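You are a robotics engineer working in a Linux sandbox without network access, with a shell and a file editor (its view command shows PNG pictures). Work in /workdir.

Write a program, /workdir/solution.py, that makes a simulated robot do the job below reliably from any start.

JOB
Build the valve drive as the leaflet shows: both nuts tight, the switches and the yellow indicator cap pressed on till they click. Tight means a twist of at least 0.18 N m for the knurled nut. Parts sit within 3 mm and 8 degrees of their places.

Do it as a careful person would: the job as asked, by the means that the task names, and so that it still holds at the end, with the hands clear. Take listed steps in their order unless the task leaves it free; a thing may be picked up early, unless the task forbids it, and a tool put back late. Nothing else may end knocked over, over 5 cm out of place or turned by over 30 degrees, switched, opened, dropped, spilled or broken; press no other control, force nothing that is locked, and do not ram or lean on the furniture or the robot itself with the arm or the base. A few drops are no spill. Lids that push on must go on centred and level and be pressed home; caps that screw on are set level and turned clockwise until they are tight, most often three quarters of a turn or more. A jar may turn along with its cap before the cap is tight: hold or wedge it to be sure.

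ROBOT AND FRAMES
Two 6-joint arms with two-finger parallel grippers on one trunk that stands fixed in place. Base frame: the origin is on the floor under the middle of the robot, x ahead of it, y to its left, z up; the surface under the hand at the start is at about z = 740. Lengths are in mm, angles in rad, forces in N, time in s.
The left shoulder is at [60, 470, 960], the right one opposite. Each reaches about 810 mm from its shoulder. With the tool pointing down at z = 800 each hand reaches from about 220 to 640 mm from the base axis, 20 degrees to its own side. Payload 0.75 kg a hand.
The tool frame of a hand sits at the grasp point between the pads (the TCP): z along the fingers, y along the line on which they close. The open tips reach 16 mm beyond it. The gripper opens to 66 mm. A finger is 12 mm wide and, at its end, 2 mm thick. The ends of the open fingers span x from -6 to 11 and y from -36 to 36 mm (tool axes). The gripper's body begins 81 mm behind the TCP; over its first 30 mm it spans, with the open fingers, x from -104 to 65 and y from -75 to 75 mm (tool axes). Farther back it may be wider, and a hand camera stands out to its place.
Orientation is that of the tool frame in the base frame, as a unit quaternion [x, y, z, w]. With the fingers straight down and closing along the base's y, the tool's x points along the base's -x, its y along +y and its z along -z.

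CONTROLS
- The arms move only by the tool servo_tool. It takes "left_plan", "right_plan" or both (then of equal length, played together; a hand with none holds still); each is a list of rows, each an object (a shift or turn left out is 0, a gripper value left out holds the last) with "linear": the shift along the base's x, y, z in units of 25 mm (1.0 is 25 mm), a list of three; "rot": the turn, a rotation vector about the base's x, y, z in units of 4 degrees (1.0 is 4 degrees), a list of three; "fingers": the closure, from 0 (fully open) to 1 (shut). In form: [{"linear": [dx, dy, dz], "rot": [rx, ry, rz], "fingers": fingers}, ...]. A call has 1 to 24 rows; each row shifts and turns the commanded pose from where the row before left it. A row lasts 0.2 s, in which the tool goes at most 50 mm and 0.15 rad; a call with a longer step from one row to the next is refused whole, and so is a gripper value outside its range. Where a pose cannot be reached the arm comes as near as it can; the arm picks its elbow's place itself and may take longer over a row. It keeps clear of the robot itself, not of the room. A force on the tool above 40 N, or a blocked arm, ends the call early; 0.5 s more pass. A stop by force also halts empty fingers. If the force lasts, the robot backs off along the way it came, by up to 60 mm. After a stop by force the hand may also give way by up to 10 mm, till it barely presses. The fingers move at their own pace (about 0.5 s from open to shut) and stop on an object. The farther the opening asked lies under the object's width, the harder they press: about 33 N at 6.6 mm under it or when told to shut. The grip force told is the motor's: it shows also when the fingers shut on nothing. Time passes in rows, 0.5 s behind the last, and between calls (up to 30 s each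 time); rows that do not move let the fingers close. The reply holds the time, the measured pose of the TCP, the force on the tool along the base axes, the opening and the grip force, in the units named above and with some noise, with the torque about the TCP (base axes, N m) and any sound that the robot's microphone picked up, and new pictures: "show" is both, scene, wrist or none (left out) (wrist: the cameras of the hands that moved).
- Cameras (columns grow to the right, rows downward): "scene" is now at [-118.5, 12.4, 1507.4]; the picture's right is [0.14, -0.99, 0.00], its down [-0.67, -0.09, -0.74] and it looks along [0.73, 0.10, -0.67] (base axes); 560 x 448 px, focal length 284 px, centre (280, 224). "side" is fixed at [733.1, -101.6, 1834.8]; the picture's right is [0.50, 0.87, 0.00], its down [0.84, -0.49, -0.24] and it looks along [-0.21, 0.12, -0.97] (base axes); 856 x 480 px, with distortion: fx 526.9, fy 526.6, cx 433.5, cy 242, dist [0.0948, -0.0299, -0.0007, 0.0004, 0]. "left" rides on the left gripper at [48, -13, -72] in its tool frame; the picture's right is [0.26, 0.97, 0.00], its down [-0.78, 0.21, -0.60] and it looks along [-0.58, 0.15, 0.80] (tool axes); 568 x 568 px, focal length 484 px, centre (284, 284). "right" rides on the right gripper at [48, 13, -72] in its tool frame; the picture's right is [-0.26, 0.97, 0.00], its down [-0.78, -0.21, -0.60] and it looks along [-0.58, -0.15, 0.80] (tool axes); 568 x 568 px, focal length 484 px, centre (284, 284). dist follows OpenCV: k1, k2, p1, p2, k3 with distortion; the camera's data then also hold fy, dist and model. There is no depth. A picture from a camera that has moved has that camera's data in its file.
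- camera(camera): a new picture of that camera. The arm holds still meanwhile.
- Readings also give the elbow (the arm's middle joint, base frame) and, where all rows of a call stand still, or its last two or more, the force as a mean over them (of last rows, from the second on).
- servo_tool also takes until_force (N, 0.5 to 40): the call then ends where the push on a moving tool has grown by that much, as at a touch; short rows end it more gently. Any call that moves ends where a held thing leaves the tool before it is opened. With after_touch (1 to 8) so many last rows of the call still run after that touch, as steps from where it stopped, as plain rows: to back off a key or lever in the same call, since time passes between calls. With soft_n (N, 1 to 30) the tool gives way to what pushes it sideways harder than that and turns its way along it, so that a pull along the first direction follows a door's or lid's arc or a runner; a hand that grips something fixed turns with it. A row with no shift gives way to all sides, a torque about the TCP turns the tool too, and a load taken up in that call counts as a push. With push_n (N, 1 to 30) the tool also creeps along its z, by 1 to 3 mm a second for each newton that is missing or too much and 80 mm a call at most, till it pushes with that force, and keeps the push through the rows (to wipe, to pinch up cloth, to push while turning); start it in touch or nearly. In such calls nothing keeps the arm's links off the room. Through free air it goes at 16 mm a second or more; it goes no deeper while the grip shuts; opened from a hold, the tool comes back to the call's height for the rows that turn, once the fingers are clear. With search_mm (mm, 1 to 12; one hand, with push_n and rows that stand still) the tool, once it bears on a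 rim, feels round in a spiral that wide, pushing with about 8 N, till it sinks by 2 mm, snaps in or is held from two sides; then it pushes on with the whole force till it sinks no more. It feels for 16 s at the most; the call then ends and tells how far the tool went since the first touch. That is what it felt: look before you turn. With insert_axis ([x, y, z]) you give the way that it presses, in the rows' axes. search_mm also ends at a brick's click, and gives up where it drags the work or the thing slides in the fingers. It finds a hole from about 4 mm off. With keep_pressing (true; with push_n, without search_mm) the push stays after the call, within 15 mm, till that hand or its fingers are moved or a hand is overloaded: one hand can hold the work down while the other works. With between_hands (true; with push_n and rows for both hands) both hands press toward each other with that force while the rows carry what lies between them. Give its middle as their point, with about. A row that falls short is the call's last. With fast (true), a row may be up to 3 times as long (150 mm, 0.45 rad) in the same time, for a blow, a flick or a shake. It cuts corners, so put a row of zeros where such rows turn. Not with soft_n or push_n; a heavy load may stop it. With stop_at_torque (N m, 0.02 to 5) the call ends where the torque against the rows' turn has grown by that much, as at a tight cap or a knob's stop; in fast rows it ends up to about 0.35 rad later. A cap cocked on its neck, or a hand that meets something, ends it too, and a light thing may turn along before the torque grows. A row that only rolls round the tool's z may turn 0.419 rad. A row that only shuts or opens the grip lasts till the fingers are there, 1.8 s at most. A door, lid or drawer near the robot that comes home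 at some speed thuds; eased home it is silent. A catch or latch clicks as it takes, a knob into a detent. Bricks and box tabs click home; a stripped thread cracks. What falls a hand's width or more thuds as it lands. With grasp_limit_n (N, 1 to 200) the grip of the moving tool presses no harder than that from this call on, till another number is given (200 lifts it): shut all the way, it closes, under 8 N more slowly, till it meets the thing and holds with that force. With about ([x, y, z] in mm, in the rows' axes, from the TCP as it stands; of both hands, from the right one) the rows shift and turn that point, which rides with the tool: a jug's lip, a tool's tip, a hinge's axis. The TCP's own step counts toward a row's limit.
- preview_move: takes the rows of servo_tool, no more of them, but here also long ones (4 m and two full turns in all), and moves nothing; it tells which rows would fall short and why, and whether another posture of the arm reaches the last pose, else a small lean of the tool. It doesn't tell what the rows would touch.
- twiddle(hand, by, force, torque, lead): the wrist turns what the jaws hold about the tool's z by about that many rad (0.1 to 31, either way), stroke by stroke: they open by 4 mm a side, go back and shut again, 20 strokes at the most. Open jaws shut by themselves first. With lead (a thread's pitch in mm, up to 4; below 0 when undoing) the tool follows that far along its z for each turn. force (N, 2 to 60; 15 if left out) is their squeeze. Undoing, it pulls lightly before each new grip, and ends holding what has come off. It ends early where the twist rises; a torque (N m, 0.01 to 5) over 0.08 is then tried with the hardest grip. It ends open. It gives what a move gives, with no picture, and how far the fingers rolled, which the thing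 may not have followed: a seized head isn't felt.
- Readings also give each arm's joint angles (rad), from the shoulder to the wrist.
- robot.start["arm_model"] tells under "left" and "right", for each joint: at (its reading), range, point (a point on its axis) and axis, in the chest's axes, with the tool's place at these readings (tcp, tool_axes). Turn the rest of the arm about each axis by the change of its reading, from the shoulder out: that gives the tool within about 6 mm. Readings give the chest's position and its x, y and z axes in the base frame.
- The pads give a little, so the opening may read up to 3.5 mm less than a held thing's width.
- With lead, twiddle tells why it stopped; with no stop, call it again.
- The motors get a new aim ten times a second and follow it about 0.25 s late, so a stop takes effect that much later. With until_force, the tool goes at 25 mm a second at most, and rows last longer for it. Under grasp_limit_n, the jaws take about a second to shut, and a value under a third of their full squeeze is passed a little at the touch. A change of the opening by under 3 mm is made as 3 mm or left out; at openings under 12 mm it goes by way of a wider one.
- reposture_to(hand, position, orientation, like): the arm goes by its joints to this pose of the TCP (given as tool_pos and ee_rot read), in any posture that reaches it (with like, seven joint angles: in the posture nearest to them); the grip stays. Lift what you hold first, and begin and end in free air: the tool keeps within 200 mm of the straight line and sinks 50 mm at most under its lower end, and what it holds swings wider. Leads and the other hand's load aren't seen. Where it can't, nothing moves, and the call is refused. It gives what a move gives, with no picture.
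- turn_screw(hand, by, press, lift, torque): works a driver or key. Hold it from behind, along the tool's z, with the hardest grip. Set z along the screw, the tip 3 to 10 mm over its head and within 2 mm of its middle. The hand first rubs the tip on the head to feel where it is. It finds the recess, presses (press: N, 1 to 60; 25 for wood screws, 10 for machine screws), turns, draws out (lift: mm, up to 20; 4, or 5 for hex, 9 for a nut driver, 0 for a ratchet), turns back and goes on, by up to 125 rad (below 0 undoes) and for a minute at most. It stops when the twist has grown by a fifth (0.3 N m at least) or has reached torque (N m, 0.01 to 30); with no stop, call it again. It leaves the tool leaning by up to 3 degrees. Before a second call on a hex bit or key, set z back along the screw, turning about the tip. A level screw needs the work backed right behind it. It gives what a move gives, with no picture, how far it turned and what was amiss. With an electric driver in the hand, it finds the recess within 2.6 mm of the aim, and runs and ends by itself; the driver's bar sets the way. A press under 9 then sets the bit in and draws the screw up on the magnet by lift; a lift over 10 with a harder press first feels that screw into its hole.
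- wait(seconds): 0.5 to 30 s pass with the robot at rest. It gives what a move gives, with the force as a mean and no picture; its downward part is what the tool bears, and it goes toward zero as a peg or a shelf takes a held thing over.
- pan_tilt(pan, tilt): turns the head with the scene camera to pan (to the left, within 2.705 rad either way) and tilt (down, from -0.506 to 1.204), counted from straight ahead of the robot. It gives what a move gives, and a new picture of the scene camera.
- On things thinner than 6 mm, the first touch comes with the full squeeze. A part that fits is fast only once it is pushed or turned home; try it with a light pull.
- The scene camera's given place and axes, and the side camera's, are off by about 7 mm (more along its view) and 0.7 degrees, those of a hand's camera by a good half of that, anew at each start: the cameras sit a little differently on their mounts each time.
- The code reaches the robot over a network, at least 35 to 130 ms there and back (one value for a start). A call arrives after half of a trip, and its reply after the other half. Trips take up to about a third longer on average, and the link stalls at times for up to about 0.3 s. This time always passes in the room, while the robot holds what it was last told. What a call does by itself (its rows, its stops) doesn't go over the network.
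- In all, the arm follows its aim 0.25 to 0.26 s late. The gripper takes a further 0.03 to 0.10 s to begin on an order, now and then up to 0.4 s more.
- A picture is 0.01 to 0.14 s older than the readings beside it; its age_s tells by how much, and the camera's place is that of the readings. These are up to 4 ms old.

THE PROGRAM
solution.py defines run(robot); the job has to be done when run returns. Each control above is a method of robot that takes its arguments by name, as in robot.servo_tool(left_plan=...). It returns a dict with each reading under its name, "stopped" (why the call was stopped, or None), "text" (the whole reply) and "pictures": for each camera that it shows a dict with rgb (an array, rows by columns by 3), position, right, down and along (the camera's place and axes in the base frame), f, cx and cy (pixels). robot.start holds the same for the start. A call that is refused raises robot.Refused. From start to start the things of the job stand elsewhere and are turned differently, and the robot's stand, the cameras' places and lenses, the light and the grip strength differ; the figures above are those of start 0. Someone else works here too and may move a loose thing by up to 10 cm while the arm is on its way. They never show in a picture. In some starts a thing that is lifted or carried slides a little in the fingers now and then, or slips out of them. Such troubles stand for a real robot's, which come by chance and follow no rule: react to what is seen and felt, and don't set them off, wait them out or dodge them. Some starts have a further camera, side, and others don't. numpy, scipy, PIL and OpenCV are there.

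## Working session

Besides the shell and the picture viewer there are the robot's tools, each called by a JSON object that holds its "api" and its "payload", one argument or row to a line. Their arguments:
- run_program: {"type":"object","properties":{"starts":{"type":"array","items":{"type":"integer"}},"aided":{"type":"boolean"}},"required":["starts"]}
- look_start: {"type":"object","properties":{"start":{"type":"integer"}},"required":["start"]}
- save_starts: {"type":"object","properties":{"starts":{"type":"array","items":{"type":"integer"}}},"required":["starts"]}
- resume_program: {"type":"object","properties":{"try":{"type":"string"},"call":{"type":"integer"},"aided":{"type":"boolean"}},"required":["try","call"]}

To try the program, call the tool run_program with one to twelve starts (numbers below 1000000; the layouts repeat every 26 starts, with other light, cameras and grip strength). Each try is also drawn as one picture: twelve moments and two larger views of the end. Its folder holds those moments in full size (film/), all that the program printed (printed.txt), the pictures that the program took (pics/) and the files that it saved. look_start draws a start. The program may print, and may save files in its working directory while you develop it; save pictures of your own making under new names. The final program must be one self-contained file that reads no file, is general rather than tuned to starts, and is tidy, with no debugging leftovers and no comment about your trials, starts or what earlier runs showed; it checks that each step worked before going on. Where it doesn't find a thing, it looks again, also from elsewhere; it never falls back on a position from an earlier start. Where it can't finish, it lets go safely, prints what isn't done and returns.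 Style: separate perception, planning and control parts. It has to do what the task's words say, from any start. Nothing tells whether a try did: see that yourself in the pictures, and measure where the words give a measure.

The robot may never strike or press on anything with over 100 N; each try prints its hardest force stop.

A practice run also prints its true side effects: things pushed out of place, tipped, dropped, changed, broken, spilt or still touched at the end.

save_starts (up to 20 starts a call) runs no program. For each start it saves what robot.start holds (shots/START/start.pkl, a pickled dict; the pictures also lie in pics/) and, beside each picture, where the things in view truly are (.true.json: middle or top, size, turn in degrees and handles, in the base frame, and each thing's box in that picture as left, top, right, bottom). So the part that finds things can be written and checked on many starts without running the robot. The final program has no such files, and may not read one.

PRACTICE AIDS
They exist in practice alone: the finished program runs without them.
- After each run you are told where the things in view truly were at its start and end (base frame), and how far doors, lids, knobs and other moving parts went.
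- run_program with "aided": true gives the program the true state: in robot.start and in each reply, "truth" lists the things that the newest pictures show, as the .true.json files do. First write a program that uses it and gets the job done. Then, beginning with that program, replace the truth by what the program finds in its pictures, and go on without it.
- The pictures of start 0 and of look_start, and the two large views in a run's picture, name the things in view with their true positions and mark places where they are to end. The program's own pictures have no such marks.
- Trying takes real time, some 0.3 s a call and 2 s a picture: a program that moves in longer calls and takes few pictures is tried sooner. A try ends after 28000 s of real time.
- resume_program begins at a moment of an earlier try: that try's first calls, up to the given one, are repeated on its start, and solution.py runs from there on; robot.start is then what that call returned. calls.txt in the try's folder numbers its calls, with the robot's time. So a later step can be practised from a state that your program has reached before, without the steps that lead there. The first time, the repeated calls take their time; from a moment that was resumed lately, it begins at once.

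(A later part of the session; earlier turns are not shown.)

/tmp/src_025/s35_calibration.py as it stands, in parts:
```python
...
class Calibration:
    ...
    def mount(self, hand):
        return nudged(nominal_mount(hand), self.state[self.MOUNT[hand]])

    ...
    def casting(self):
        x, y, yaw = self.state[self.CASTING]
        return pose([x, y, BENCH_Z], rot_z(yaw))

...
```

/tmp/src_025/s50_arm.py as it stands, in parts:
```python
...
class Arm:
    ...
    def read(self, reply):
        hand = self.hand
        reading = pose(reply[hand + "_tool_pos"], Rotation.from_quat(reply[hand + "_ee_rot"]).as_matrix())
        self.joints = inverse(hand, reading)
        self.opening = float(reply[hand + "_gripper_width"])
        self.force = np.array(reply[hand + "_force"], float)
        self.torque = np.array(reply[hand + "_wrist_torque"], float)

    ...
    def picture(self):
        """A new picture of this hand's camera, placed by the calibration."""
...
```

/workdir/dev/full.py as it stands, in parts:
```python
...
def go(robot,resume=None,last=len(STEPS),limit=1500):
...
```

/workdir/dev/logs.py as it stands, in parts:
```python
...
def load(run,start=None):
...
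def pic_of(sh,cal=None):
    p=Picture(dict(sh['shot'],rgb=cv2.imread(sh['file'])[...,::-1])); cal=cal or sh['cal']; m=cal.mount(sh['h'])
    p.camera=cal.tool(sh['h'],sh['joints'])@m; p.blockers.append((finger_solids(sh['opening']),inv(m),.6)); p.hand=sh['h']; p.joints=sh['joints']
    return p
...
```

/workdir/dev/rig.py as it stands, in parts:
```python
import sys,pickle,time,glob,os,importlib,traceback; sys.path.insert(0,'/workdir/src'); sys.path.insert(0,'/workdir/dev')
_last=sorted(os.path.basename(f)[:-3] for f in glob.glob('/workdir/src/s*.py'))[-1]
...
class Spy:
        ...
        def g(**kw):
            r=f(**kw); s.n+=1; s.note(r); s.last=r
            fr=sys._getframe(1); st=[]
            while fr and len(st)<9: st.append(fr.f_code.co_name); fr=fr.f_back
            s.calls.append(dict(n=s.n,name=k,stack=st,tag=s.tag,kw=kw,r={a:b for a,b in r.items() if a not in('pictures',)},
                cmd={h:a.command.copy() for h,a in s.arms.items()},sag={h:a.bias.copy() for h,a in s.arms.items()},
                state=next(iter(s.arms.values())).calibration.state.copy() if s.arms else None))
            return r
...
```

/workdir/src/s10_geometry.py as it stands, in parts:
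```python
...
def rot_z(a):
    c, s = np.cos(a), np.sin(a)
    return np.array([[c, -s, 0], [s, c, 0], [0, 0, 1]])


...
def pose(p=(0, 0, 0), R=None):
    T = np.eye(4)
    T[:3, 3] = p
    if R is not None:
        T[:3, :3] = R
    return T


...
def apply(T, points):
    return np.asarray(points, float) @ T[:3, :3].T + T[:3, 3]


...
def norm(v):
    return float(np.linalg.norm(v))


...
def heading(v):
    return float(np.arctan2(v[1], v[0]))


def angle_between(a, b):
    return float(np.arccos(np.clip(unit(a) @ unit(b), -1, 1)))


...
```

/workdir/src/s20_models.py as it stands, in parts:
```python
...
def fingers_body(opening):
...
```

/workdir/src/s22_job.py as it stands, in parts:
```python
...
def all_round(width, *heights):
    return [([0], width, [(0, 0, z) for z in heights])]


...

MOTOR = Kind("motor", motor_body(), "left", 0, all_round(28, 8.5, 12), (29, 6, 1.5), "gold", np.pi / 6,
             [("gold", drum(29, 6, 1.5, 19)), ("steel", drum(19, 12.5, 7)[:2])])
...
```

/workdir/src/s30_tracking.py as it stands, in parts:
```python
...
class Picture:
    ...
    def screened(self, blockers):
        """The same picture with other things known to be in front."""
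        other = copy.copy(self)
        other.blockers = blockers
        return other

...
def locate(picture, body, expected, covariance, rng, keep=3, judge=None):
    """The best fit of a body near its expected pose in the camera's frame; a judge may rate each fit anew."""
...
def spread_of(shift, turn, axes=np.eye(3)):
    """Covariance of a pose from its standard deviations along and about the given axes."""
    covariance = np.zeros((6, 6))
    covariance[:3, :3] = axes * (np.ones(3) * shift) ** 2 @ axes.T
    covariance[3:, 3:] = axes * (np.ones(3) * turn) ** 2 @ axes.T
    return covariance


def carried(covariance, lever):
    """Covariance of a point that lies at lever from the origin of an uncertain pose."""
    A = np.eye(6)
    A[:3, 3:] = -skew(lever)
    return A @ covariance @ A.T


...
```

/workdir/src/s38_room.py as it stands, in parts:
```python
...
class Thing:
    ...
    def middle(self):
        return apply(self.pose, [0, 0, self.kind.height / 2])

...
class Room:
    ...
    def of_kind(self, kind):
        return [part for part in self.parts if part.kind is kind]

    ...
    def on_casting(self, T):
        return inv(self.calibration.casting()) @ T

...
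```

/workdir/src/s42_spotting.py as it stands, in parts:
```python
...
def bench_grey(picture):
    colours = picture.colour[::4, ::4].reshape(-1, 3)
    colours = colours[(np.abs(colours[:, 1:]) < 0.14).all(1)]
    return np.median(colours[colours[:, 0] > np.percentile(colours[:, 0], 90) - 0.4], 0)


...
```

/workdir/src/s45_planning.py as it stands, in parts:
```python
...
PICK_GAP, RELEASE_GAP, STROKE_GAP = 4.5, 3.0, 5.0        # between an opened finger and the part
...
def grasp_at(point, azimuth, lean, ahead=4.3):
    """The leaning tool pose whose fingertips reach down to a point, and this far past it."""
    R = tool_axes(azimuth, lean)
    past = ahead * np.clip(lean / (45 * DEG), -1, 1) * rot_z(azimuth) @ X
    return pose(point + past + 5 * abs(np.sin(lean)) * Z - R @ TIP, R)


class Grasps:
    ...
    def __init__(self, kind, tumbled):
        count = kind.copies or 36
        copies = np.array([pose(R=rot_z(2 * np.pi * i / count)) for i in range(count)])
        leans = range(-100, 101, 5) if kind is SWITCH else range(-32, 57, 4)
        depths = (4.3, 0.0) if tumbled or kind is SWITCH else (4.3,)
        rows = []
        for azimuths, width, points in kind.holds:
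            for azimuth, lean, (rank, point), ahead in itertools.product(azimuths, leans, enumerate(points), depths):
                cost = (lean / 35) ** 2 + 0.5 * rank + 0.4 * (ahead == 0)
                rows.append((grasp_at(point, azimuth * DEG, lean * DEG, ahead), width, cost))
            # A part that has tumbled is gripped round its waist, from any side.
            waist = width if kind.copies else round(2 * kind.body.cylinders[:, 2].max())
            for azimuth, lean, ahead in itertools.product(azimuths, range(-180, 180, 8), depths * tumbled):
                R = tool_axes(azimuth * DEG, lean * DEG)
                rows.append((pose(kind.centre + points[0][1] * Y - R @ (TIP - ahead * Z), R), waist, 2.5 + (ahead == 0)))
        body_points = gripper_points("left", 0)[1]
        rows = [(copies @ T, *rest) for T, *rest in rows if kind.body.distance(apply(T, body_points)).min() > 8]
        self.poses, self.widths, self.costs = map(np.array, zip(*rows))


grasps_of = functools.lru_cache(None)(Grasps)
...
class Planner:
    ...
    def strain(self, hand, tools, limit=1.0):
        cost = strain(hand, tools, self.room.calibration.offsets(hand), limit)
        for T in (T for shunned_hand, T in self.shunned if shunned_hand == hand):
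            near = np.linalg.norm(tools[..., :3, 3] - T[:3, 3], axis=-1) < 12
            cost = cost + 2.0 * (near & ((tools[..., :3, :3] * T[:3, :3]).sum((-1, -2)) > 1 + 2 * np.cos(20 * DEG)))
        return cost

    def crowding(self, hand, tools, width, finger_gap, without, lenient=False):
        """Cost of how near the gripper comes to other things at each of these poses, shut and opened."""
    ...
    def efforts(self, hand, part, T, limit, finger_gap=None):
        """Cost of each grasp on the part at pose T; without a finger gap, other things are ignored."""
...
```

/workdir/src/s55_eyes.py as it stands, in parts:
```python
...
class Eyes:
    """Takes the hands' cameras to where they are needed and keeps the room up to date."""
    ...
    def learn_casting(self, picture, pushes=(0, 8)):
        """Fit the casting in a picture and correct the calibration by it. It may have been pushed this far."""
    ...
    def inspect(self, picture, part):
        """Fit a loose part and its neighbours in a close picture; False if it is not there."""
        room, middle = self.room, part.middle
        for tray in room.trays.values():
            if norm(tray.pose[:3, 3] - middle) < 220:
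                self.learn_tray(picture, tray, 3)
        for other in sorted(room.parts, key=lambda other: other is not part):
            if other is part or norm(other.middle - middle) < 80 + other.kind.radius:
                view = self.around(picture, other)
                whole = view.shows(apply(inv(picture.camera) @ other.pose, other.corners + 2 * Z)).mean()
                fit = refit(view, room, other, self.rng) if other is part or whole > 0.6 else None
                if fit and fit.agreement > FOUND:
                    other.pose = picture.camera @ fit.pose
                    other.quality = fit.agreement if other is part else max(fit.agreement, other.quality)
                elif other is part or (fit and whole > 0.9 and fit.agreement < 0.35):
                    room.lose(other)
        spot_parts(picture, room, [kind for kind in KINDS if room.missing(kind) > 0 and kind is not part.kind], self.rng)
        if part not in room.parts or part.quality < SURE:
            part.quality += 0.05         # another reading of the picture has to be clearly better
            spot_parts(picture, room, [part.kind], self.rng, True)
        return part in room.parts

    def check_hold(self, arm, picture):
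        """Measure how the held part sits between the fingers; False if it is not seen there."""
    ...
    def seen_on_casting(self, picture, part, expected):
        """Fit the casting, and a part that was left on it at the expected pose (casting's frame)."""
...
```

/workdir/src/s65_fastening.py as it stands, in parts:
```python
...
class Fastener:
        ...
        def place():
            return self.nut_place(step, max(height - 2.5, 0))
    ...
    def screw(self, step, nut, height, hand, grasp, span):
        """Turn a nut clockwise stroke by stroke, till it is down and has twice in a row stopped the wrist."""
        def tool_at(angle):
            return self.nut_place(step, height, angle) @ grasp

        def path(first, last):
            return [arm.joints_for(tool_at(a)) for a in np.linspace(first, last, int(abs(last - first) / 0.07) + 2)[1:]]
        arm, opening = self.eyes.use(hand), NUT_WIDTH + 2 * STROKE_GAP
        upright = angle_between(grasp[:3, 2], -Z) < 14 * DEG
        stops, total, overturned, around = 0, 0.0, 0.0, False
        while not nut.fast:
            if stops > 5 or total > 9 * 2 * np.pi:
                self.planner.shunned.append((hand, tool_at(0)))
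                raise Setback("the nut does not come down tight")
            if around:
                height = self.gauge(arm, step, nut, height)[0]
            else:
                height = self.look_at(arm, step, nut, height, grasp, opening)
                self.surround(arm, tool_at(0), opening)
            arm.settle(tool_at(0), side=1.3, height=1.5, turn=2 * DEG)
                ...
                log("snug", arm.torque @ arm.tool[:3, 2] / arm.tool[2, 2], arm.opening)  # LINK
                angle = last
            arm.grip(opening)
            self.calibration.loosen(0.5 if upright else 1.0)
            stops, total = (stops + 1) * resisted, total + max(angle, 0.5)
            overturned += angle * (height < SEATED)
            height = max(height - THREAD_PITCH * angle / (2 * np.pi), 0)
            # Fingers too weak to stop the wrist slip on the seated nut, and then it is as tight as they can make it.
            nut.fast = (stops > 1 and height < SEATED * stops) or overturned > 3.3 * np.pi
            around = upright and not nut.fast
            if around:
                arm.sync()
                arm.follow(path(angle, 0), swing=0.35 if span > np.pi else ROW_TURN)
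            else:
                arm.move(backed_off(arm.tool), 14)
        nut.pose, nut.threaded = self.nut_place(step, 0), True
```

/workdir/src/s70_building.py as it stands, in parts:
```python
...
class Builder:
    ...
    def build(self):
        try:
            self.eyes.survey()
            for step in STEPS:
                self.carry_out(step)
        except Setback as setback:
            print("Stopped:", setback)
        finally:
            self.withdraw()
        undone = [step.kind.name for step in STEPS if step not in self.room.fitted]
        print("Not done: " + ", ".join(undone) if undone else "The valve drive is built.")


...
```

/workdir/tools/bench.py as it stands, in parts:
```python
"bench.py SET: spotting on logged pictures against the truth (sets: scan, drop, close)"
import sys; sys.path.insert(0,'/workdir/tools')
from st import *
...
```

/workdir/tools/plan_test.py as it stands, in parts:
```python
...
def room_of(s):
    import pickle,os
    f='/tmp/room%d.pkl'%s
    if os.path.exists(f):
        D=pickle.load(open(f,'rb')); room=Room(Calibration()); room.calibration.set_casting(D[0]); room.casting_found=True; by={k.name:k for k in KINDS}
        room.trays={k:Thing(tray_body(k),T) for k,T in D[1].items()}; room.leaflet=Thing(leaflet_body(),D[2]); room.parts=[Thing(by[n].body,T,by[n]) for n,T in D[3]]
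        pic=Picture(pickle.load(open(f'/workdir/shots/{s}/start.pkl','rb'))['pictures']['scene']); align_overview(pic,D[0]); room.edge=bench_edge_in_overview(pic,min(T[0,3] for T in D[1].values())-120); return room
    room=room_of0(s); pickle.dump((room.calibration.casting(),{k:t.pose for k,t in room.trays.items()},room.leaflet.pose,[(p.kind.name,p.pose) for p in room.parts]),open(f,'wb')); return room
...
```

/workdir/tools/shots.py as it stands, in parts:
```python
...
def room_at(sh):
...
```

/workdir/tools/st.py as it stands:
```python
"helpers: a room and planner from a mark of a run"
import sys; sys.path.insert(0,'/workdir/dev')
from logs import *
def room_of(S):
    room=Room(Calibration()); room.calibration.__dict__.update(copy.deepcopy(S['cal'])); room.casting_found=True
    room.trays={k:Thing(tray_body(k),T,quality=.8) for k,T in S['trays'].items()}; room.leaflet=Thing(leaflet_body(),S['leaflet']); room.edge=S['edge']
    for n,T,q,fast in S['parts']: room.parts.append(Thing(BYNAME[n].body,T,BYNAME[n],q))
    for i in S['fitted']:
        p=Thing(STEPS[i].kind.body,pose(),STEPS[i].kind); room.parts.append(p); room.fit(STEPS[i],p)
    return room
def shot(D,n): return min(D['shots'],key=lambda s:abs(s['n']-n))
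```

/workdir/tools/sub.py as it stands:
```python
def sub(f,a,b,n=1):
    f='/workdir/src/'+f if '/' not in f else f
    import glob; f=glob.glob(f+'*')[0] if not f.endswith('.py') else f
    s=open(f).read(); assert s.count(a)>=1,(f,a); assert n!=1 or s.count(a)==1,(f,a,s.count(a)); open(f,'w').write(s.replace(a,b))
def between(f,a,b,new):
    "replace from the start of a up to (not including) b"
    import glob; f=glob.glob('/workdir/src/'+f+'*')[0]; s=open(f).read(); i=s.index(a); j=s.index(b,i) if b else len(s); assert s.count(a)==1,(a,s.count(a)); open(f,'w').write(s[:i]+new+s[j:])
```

```bash
cd /workdir; python3 - <<'EOF'
import sys; sys.path.insert(0,'/workdir/tools')
from sub import *
sub('s55','''                if fit and fit.agreement > FOUND:
''','''                confirmed = fit and norm(gap(picture.camera @ fit.pose, other.pose)[:3]) < 3
                if fit and fit.agreement > FOUND - 0.11 * confirmed:
''')
EOF
grep -n "workdir/src" dev/*.py tools/st.py tools/shots.py | grep -v "^dev/exp\|^dev/t" | cut -c1-120; sed -i "s#sys.path.insert(0,'/workdir/src')#sys.path.insert(0,__import__('os').environ.get('SRC','/workdir/src'))#" dev/rig.py dev/viz.py
cat > tools/regress.py <<'EOF'
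"regress.py OUT: casting, finger, in-hand and on-seat fits on logged pictures"
import sys; sys.path.insert(0,'/workdir/tools')
from st import *
from shots import room_at
import s55_eyes as E,types
cv2.setNumThreads(1); out={}
for r,st in((25,40),(25,31),(25,43),(23,10),(23,23),(23,2)):
    D=load(r,st); L=[s for s in D['shots'] if 'file' in s]; G={h:np.median([bench_grey(pic_of(x)) for x in [x for x in L if x['h']==h][1:6]],0) for h in HANDS}; cnt=0
    for sh in L:
        what='hold' if sh['held'] and ('pick' in sh['stack'][:2] or 'bring_over' in sh['stack']) else 'seat' if sh['stack'][1] in('check_on_casting','press') else 'gauge' if sh['stack'][1]=='gauge' else 'fingers' if sh is L[0] or sh is L[1] else None
        cnt+=what=='gauge'
        if not what or (what=='gauge' and cnt%3): continue
        room=room_at(sh); p=pic_of(sh); p.grey=G[sh['h']]; eyes=Eyes(None,{},Planner(room)); got=[]; E.log=lambda *a:got.append(a)
        if what=='fingers':
            eyes.arms={sh['h']:types.SimpleNamespace(hand=sh['h'],opening=sh['opening'])}; m=inv(room.calibration.mount(sh['h']))
            f=locate(p.screened([]),fingers_body(sh['opening']),m,carried(spread_of(3.5,.35*DEG),m[:3,3]),eyes.rng); out[r,st,sh['n'],sh['h'],'fingers']=(f.agreement,f.pose[:3,3]); continue
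        tool=room.calibration.tool(sh['h'],sh['joints'])
        if not room.parts: continue
        part=min(room.parts,key=lambda q:norm(q.middle-apply(tool,TIP+(0 if what=='hold' else 25)*Z)))
        if what=='hold':
            eyes.check_hold(types.SimpleNamespace(hand=sh['h'],held=part,gripped=sh['in_hand'],in_hand=sh['in_hand'],tool=tool,opening=0),p)
            if 'bring_over' in sh['stack']: eyes.learn_casting(p)
        else: eyes.seen_on_casting(p,part,room.on_casting(part.pose))
        for a in got:
            if a[0]=='casting' and not a[1]: out[r,st,sh['n'],'','casting']=(a[3],a[5][:3])
            elif a[0]!='casting' and a[2] is not None: out[r,st,sh['n'],part.kind.name,what]=(a[1],a[2][:3])
pickle.dump(out,open(sys.argv[1],'wb'))
EOF
(SRC=/tmp/src_025 python3 tools/regress.py /tmp/reg_old.pkl &  python3 tools/regress.py /tmp/reg_new.pkl; wait); cat > tools/regcmp.py <<'EOF'
import pickle,numpy as np,collections
a,b=(pickle.load(open('/tmp/reg_%s.pkl'%x,'rb')) for x in('old','new')); g=collections.defaultdict(list)
for k in a:
    if k in b: g[k[4],k[3] if k[4]!='fingers' else ''].append((a[k][0],b[k][0],np.linalg.norm(a[k][1]-b[k][1]),k[:3]))
for k,v in sorted(g.items()):
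    x=np.array([r[:3] for r in v]); lim={'hold':.36,'casting':.55,'fingers':.55}.get(k[0],.5)
    print('%s %s n%d min %.2f>%.2f med %.2f>%.2f fail %d>%d moved %d'%(*k,len(x),x[:,0].min(),x[:,1].min(),*np.median(x[:,:2],0),(x[:,0]<lim).sum(),(x[:,1]<lim).sum(),((x[:,2]>.8)&(x[:,:2].min(1)>lim)).sum()),end=' | ')
EOF
python3 tools/regcmp.py
```

```text
dev/rig.py:1:import sys,pickle,time,glob,os,importlib,traceback; sys.path.insert(0,'/workdir/src'); sys.path.insert(0,'/
dev/rig.py:2:_last=sorted(os.path.basename(f)[:-3] for f in glob.glob('/workdir/src/s*.py'))[-1]
dev/viz.py:1:import sys; sys.path.insert(0,'/workdir/src')
casting  n182 min 0.00>0.00 med 0.78>0.78 fail 10>10 moved 0 | fingers  n12 min 0.88>0.85 med 0.92>0.90 fail 0>0 moved 0 | gauge nut n19 min 0.45>0.48 med 0.63>0.65 fail 1>1 moved 5 | hold green cam n8 min 0.51>0.62 med 0.69>0.67 fail 0>0 moved 0 | hold indicator cap n5 min 0.21>0.21 med 0.72>0.71 fail 1>1 moved 0 | hold motor n12 min 0.84>0.83 med 0.86>0.86 fail 0>0 moved 0 | hold nut n27 min 0.18>0.56 med 0.67>0.68 fail 2>0 moved 0 | hold orange cam n7 min 0.61>0.60 med 0.64>0.62 fail 0>0 moved 0 | hold output wheel n12 min 0.75>0.68 med 0.85>0.79 fail 0>0 moved 0 | hold red gear n12 min 0.83>0.82 med 0.89>0.88 fail 0>0 moved 0 | hold sleeve n28 min 0.17>0.60 med 0.72>0.72 fail 3>0 moved 1 | hold switch n25 min 0.31>0.65 med 0.83>0.83 fail 1>0 moved 1 | hold top plate n17 min 0.57>0.56 med 0.69>0.67 fail 0>0 moved 0 | hold white gear n14 min 0.46>0.55 med 0.82>0.81 fail 0>0 moved 0 | hold yellow gear n14 min 0.84>0.84 med 0.88>0.87 fail 0>0 moved 0 | seat green cam n3 min 0.83>0.82 med 0.86>0.85 fail 0>0 moved 0 | seat indicator cap n2 min 0.81>0.80 med 0.81>0.80 fail 0>0 moved 0 | seat motor n6 min 0.82>0.82 med 0.85>0.85 fail 0>0 moved 0 | seat nut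 n18 min 0.58>0.58 med 0.69>0.68 fail 0>0 moved 1 | seat orange cam n2 min 0.77>0.78 med 0.77>0.78 fail 0>0 moved 0 | seat output wheel n6 min 0.84>0.83 med 0.87>0.85 fail 0>0 moved 0 | seat red gear n6 min 0.85>0.85 med 0.88>0.88 fail 0>0 moved 0 | seat sleeve n14 min 0.59>0.59 med 0.82>0.82 fail 0>0 moved 0 | seat switch n7 min 0.78>0.78 med 0.86>0.85 fail 0>0 moved 0 | seat top plate n6 min 0.68>0.63 med 0.73>0.71 fail 0>0 moved 1 | seat white gear n6 min 0.82>0.82 med 0.88>0.88 fail 0>0 moved 0 | seat yellow gear n6 min 0.82>0.82 med 0.84>0.84 fail 0>0 moved 0 | 
```

```bash
cd /workdir; sed -n '43,$p' tools/mock.py | cut -c1-330
```

```text
    E=B.eyes; E.survey=lambda:[E.park(a) for a in B.arms.values()]; E.snap=lambda arm:None; E.inspect=lambda a,p:True; E.check_hold=lambda a,p:True; E.learn_casting=lambda p:True; E.find=lambda k:False
    def seen(pic,part,exp): part.pose=B.room.calibration.casting()@exp; return True
    E.seen_on_casting=seen; B.handler.height=lambda arm,f=B.handler.height:f(arm)
    t0=time.process_time(); print(n,end=' '); B.build()
    print('   %.0fs cpu %.0f'%(r.t,time.process_time()-t0),'moves',sum(a[0]=='transfer' for a in notes),[tuple(round(x) if isinstance(x,float) else x for x in a[1:]) for a in notes if a[0]=='stroke'],sorted({a[1] for a in notes if a[0]=='SETBACK'}),flush=True)
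```

```bash
cd /workdir; python3 - <<'EOF'
import sys; sys.path.insert(0,'/workdir/tools')
from sub import *
sub('/workdir/tools/mock.py',"E.learn_casting=lambda p:True; E.find=lambda k:False","""E.learn_casting=lambda p,*a:True; gone=[]
    E.snap=lambda arm:1; B.room.lose=lambda p,f=B.room.lose:(gone.append(p),f(p))
    def find(k):
        B.room.lost.pop(k,None)
        if gone: B.room.parts.append(gone.pop())
    E.find=find""")
EOF
(python3 tools/mock.py 0 2 3 4 5 6 7 9 10 11 12 > /tmp/m1.txt 2>&1 & python3 tools/mock.py 13 14 15 16 18 19 20 21 22 24 25 > /tmp/m2.txt 2>&1; wait); cat /tmp/m1.txt /tmp/m2.txt | sed 's/The valve drive is built./OK/; s/np.float64//g' | tr -d "'" | paste - - | cut -c1-190
```

```text
0 OK	   635s cpu 12 moves 15 [(right, 297, 0, None), (left, 42, 48, 44)] []
2 OK	   887s cpu 19 moves 19 [(left, 297, 16, None), (left, 297, 16, None)] []
3 OK	   789s cpu 19 moves 19 [(left, 297, 16, None), (right, 93, 36, 44)] []
4 OK	   716s cpu 14 moves 18 [(right, 297, 0, None), (left, 24, 56, 56)] []
5 OK	   778s cpu 18 moves 18 [(left, 297, 16, None), (left, 36, 36, 48)] []
6 Stopped: no hand can bring the motor to its seat	Not done: motor, white gear, yellow gear, red gear, output wheel, sleeve, sleeve, top plate, nut, nut, switch, switch, green cam, orange ca
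   144s cpu 25 moves 0 [] [no hand can bring the motor to its seat]	7 OK
   776s cpu 20 moves 22 [(right, 75, 44, 44), (right, 297, 0, None)] []	9 OK
   802s cpu 20 moves 19 [(left, 297, 16, None), (left, 168, 16, 44)] []	10 OK
   664s cpu 13 moves 17 [(left, 297, 0, None), (right, 297, 0, None)] []	11 OK
   796s cpu 31 moves 19 [(left, 297, 16, None), (left, 150, 20, 48)] []	12 OK
   842s cpu 25 moves 21 [(left, 297, 16, None), (left, 117, 24, 44)] []	13 OK
   898s cpu 23 moves 22 [(left, 90, 40, 48), (left, 297, 16, None)] []	14 OK
   807s cpu 16 moves 22 [(left, 297, 0, None), (left, 24, 48, 48)] []	15 OK
   681s cpu 11 moves 18 [(left, 75, 48, 48), (right, 297, 0, None)] []	16 OK
   756s cpu 16 moves 18 [(left, 93, 40, 44), (left, 297, 16, None)] []	18 OK
   873s cpu 24 moves 20 [(right, 132, 28, 48), (left, 12, 64, 60)] []	19 OK
   805s cpu 35 moves 22 [(right, 297, 0, None), (left, 102, 24, 48)] []	20 OK
   631s cpu 12 moves 15 [(right, 108, 40, 48), (right, 297, 0, None)] []	21 OK
   847s cpu 25 moves 22 [(left, 138, 24, 48), (left, 297, 16, None)] []	22 OK
   760s cpu 20 moves 19 [(right, 297, 16, None), (right, 27, 44, 48)] []	24 OK
   804s cpu 14 moves 20 [(right, 153, 20, 48), (right, 297, 16, None)] []	25 OK
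   896s cpu 32 moves 21 [(left, 297, 16, None), (left, 297, 0, None)] []	
```

```bash
cd /workdir; cat > /tmp/q.py <<'EOF'
import sys; sys.path.insert(0,'/workdir/tools')
from plan_test import *
import inspect
r=room_of(6); r=r[0] if isinstance(r,tuple) else r; P=Planner(r); part=r.of_kind(MOTOR)[0]; seat=r.calibration.casting()@STEPS[0].rest
print(part.middle.round(),seat[:3,3].round(),heading(seat[:3,0])/DEG)
g=grasps_of(MOTOR,False)
for name,T,fg in(('start',part.pose,PICK_GAP),('seat',seat,RELEASE_GAP)):
  for h in HANDS:
    for lim in (1.0,1.13):
        a=np.isfinite(P.efforts(h,part,T,lim)).any(1); b=np.isfinite(P.efforts(h,part,T,lim,fg)).any(1)
        L=lambda m:sorted({round(angle_between(x[0][:3,2],-Z)/DEG) for x in g.poses[m]})
        print(name,h,lim,L(a)[:1],L(a)[-1:],L(b))
r=room_of(18); r=r[0] if isinstance(r,tuple) else r
for s in STEPS[:8]: p=r.of_kind(s.kind)[0]; r.fit(s,p)
P=Planner(r); nut=r.of_kind(NUT)[0]; place=r.calibration.casting()@STEPS[9].seat; print(place[:3,3].round())
for lean in range(44,69,4):
    G=place@np.array([pose(R=rot_z(-2*np.pi*i/120)) for i in range(120)])@grasp_at(5*Z,0,lean*DEG); c=P.strain('left',G); e=np.flatnonzero(c<2.4)
    print(lean,len(e),c[e][::2].round(1).tolist(),P.crowding('left',G[e],NUT_WIDTH,STROKE_GAP,nut)[::2].round(1).tolist() if len(e) else '')
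EOF
python3 /tmp/q.py
```

```text
[606. 186. 759.] [593. -55. 764.] 134.0
start left 1.0 [8] [56] [8, 12, 16, 20, 24, 28, 32, 36, 40, 44, 48, 52, 56]
start left 1.13 [4] [56] [4, 8, 12, 16, 20, 24, 28, 32, 36, 40, 44, 48, 52, 56]
start right 1.0 [] [] []
start right 1.13 [] [] []
seat left 1.0 [] [] []
seat left 1.13 [52] [56] []
seat right 1.0 [24] [56] []
seat right 1.13 [24] [56] []
[670.  34. 821.]
44 0 [] 
48 4 [1.8, 1.6] [inf, inf]
52 12 [1.6, 0.7, 0.5, 0.5, 0.5, 1.0] [inf, inf, inf, inf, 1.3, 0.0]
56 14 [0.9, 0.4, 0.6, 0.8, 0.8, 0.5, 0.5] [inf, inf, inf, inf, 3.8, 0.1, 0.0]
60 10 [0.8, 0.4, 0.9, 0.6, 0.4] [inf, inf, inf, 0.0, 0.0]
64 10 [1.2, 0.5, 1.0, 0.7, 0.6] [inf, inf, inf, 0.0, 0.0]
68 10 [1.2, 0.8, 1.6, 1.1, 0.8] [inf, inf, inf, 0.0, 0.0]
```

```bash
cd /workdir; cat > /tmp/e8.py <<'EOF'
import sys; sys.path.insert(0,'/workdir/tools')
from sub import *
sub('s22','all_round(28, 8.5, 12), (29','all_round(28, 8.5, 12) + all_round(11, 21), (29')
sub('s45','''        for azimuths, width, points in kind.holds:
''','''        for order, (azimuths, width, points) in enumerate(kind.holds):
            makeshift = order > 0 and not kind.copies
''')
sub('s45',"0.5 * rank + 0.4 * (ahead == 0)\n","0.5 * rank + 0.4 * (ahead == 0) + 1.5 * makeshift\n")
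sub('s45',"depths * tumbled):","depths * (tumbled and not makeshift)):")
sub('s65',"        stops, total, overturned, around = 0, 0.0, 0.0, False\n","        stops, total, overturned, around = 0, 0.0, 0.0, False\n        enough = 2 if span > 25 * DEG else 4\n")
sub('s65',"if stops > 5 or total","if stops > enough + 3 or total")
sub('s65',"(stops > 1 and height < SEATED * stops)","(stops >= enough and height < SEATED * (2 + stops - enough))")
sub('s65',"till it is down and has twice in a row stopped the wrist","till it is down and stops the wrist time after time")
EOF
python3 /tmp/e8.py; python3 tools/mock.py 6 1 23 2>&1 | sed 's/The valve drive is built./OK/' | cut -c1-170; python3 tools/build.py /tmp/sol_test.py && python3 -c "
import ast,builtins,sys
src=open('/tmp/sol_test.py').read(); ns={}; exec(compile(src,'s','exec'),ns)
import dis,types
def names(c):
    for i in dis.get_instructions(c):
        if i.opname=='LOAD_GLOBAL': yield i.argval
    for k in c.co_consts:
        if isinstance(k,types.CodeType): yield from names(k)
print('undefined',{n for n in names(compile(src,'s','exec')) if n not in ns and not hasattr(builtins,n)},len(src.splitlines()))"
cat > solution.py <<'EOF'
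import sys; sys.path.insert(0,'/workdir/dev')
from full import *
def run(robot): go(robot,limit=1900)
EOF
rm -rf /tmp/src_026; cp -r src /tmp/src_026
```

```text
6 OK
   796s cpu 28 moves 23 [('right', 93, 44, 48), ('left', 165, 16, 44)] []
1 OK
   737s cpu 14 moves 15 [('left', 105, 36, 52), ('left', 297, 16, None)] []
23 OK
   792s cpu 20 moves 18 [('left', 297, 16, None), ('left', 144, 24, 56)] []
/tmp/sol_test.py 2896 lines; unused: [] ; long: 8 
undefined set() 2896
```

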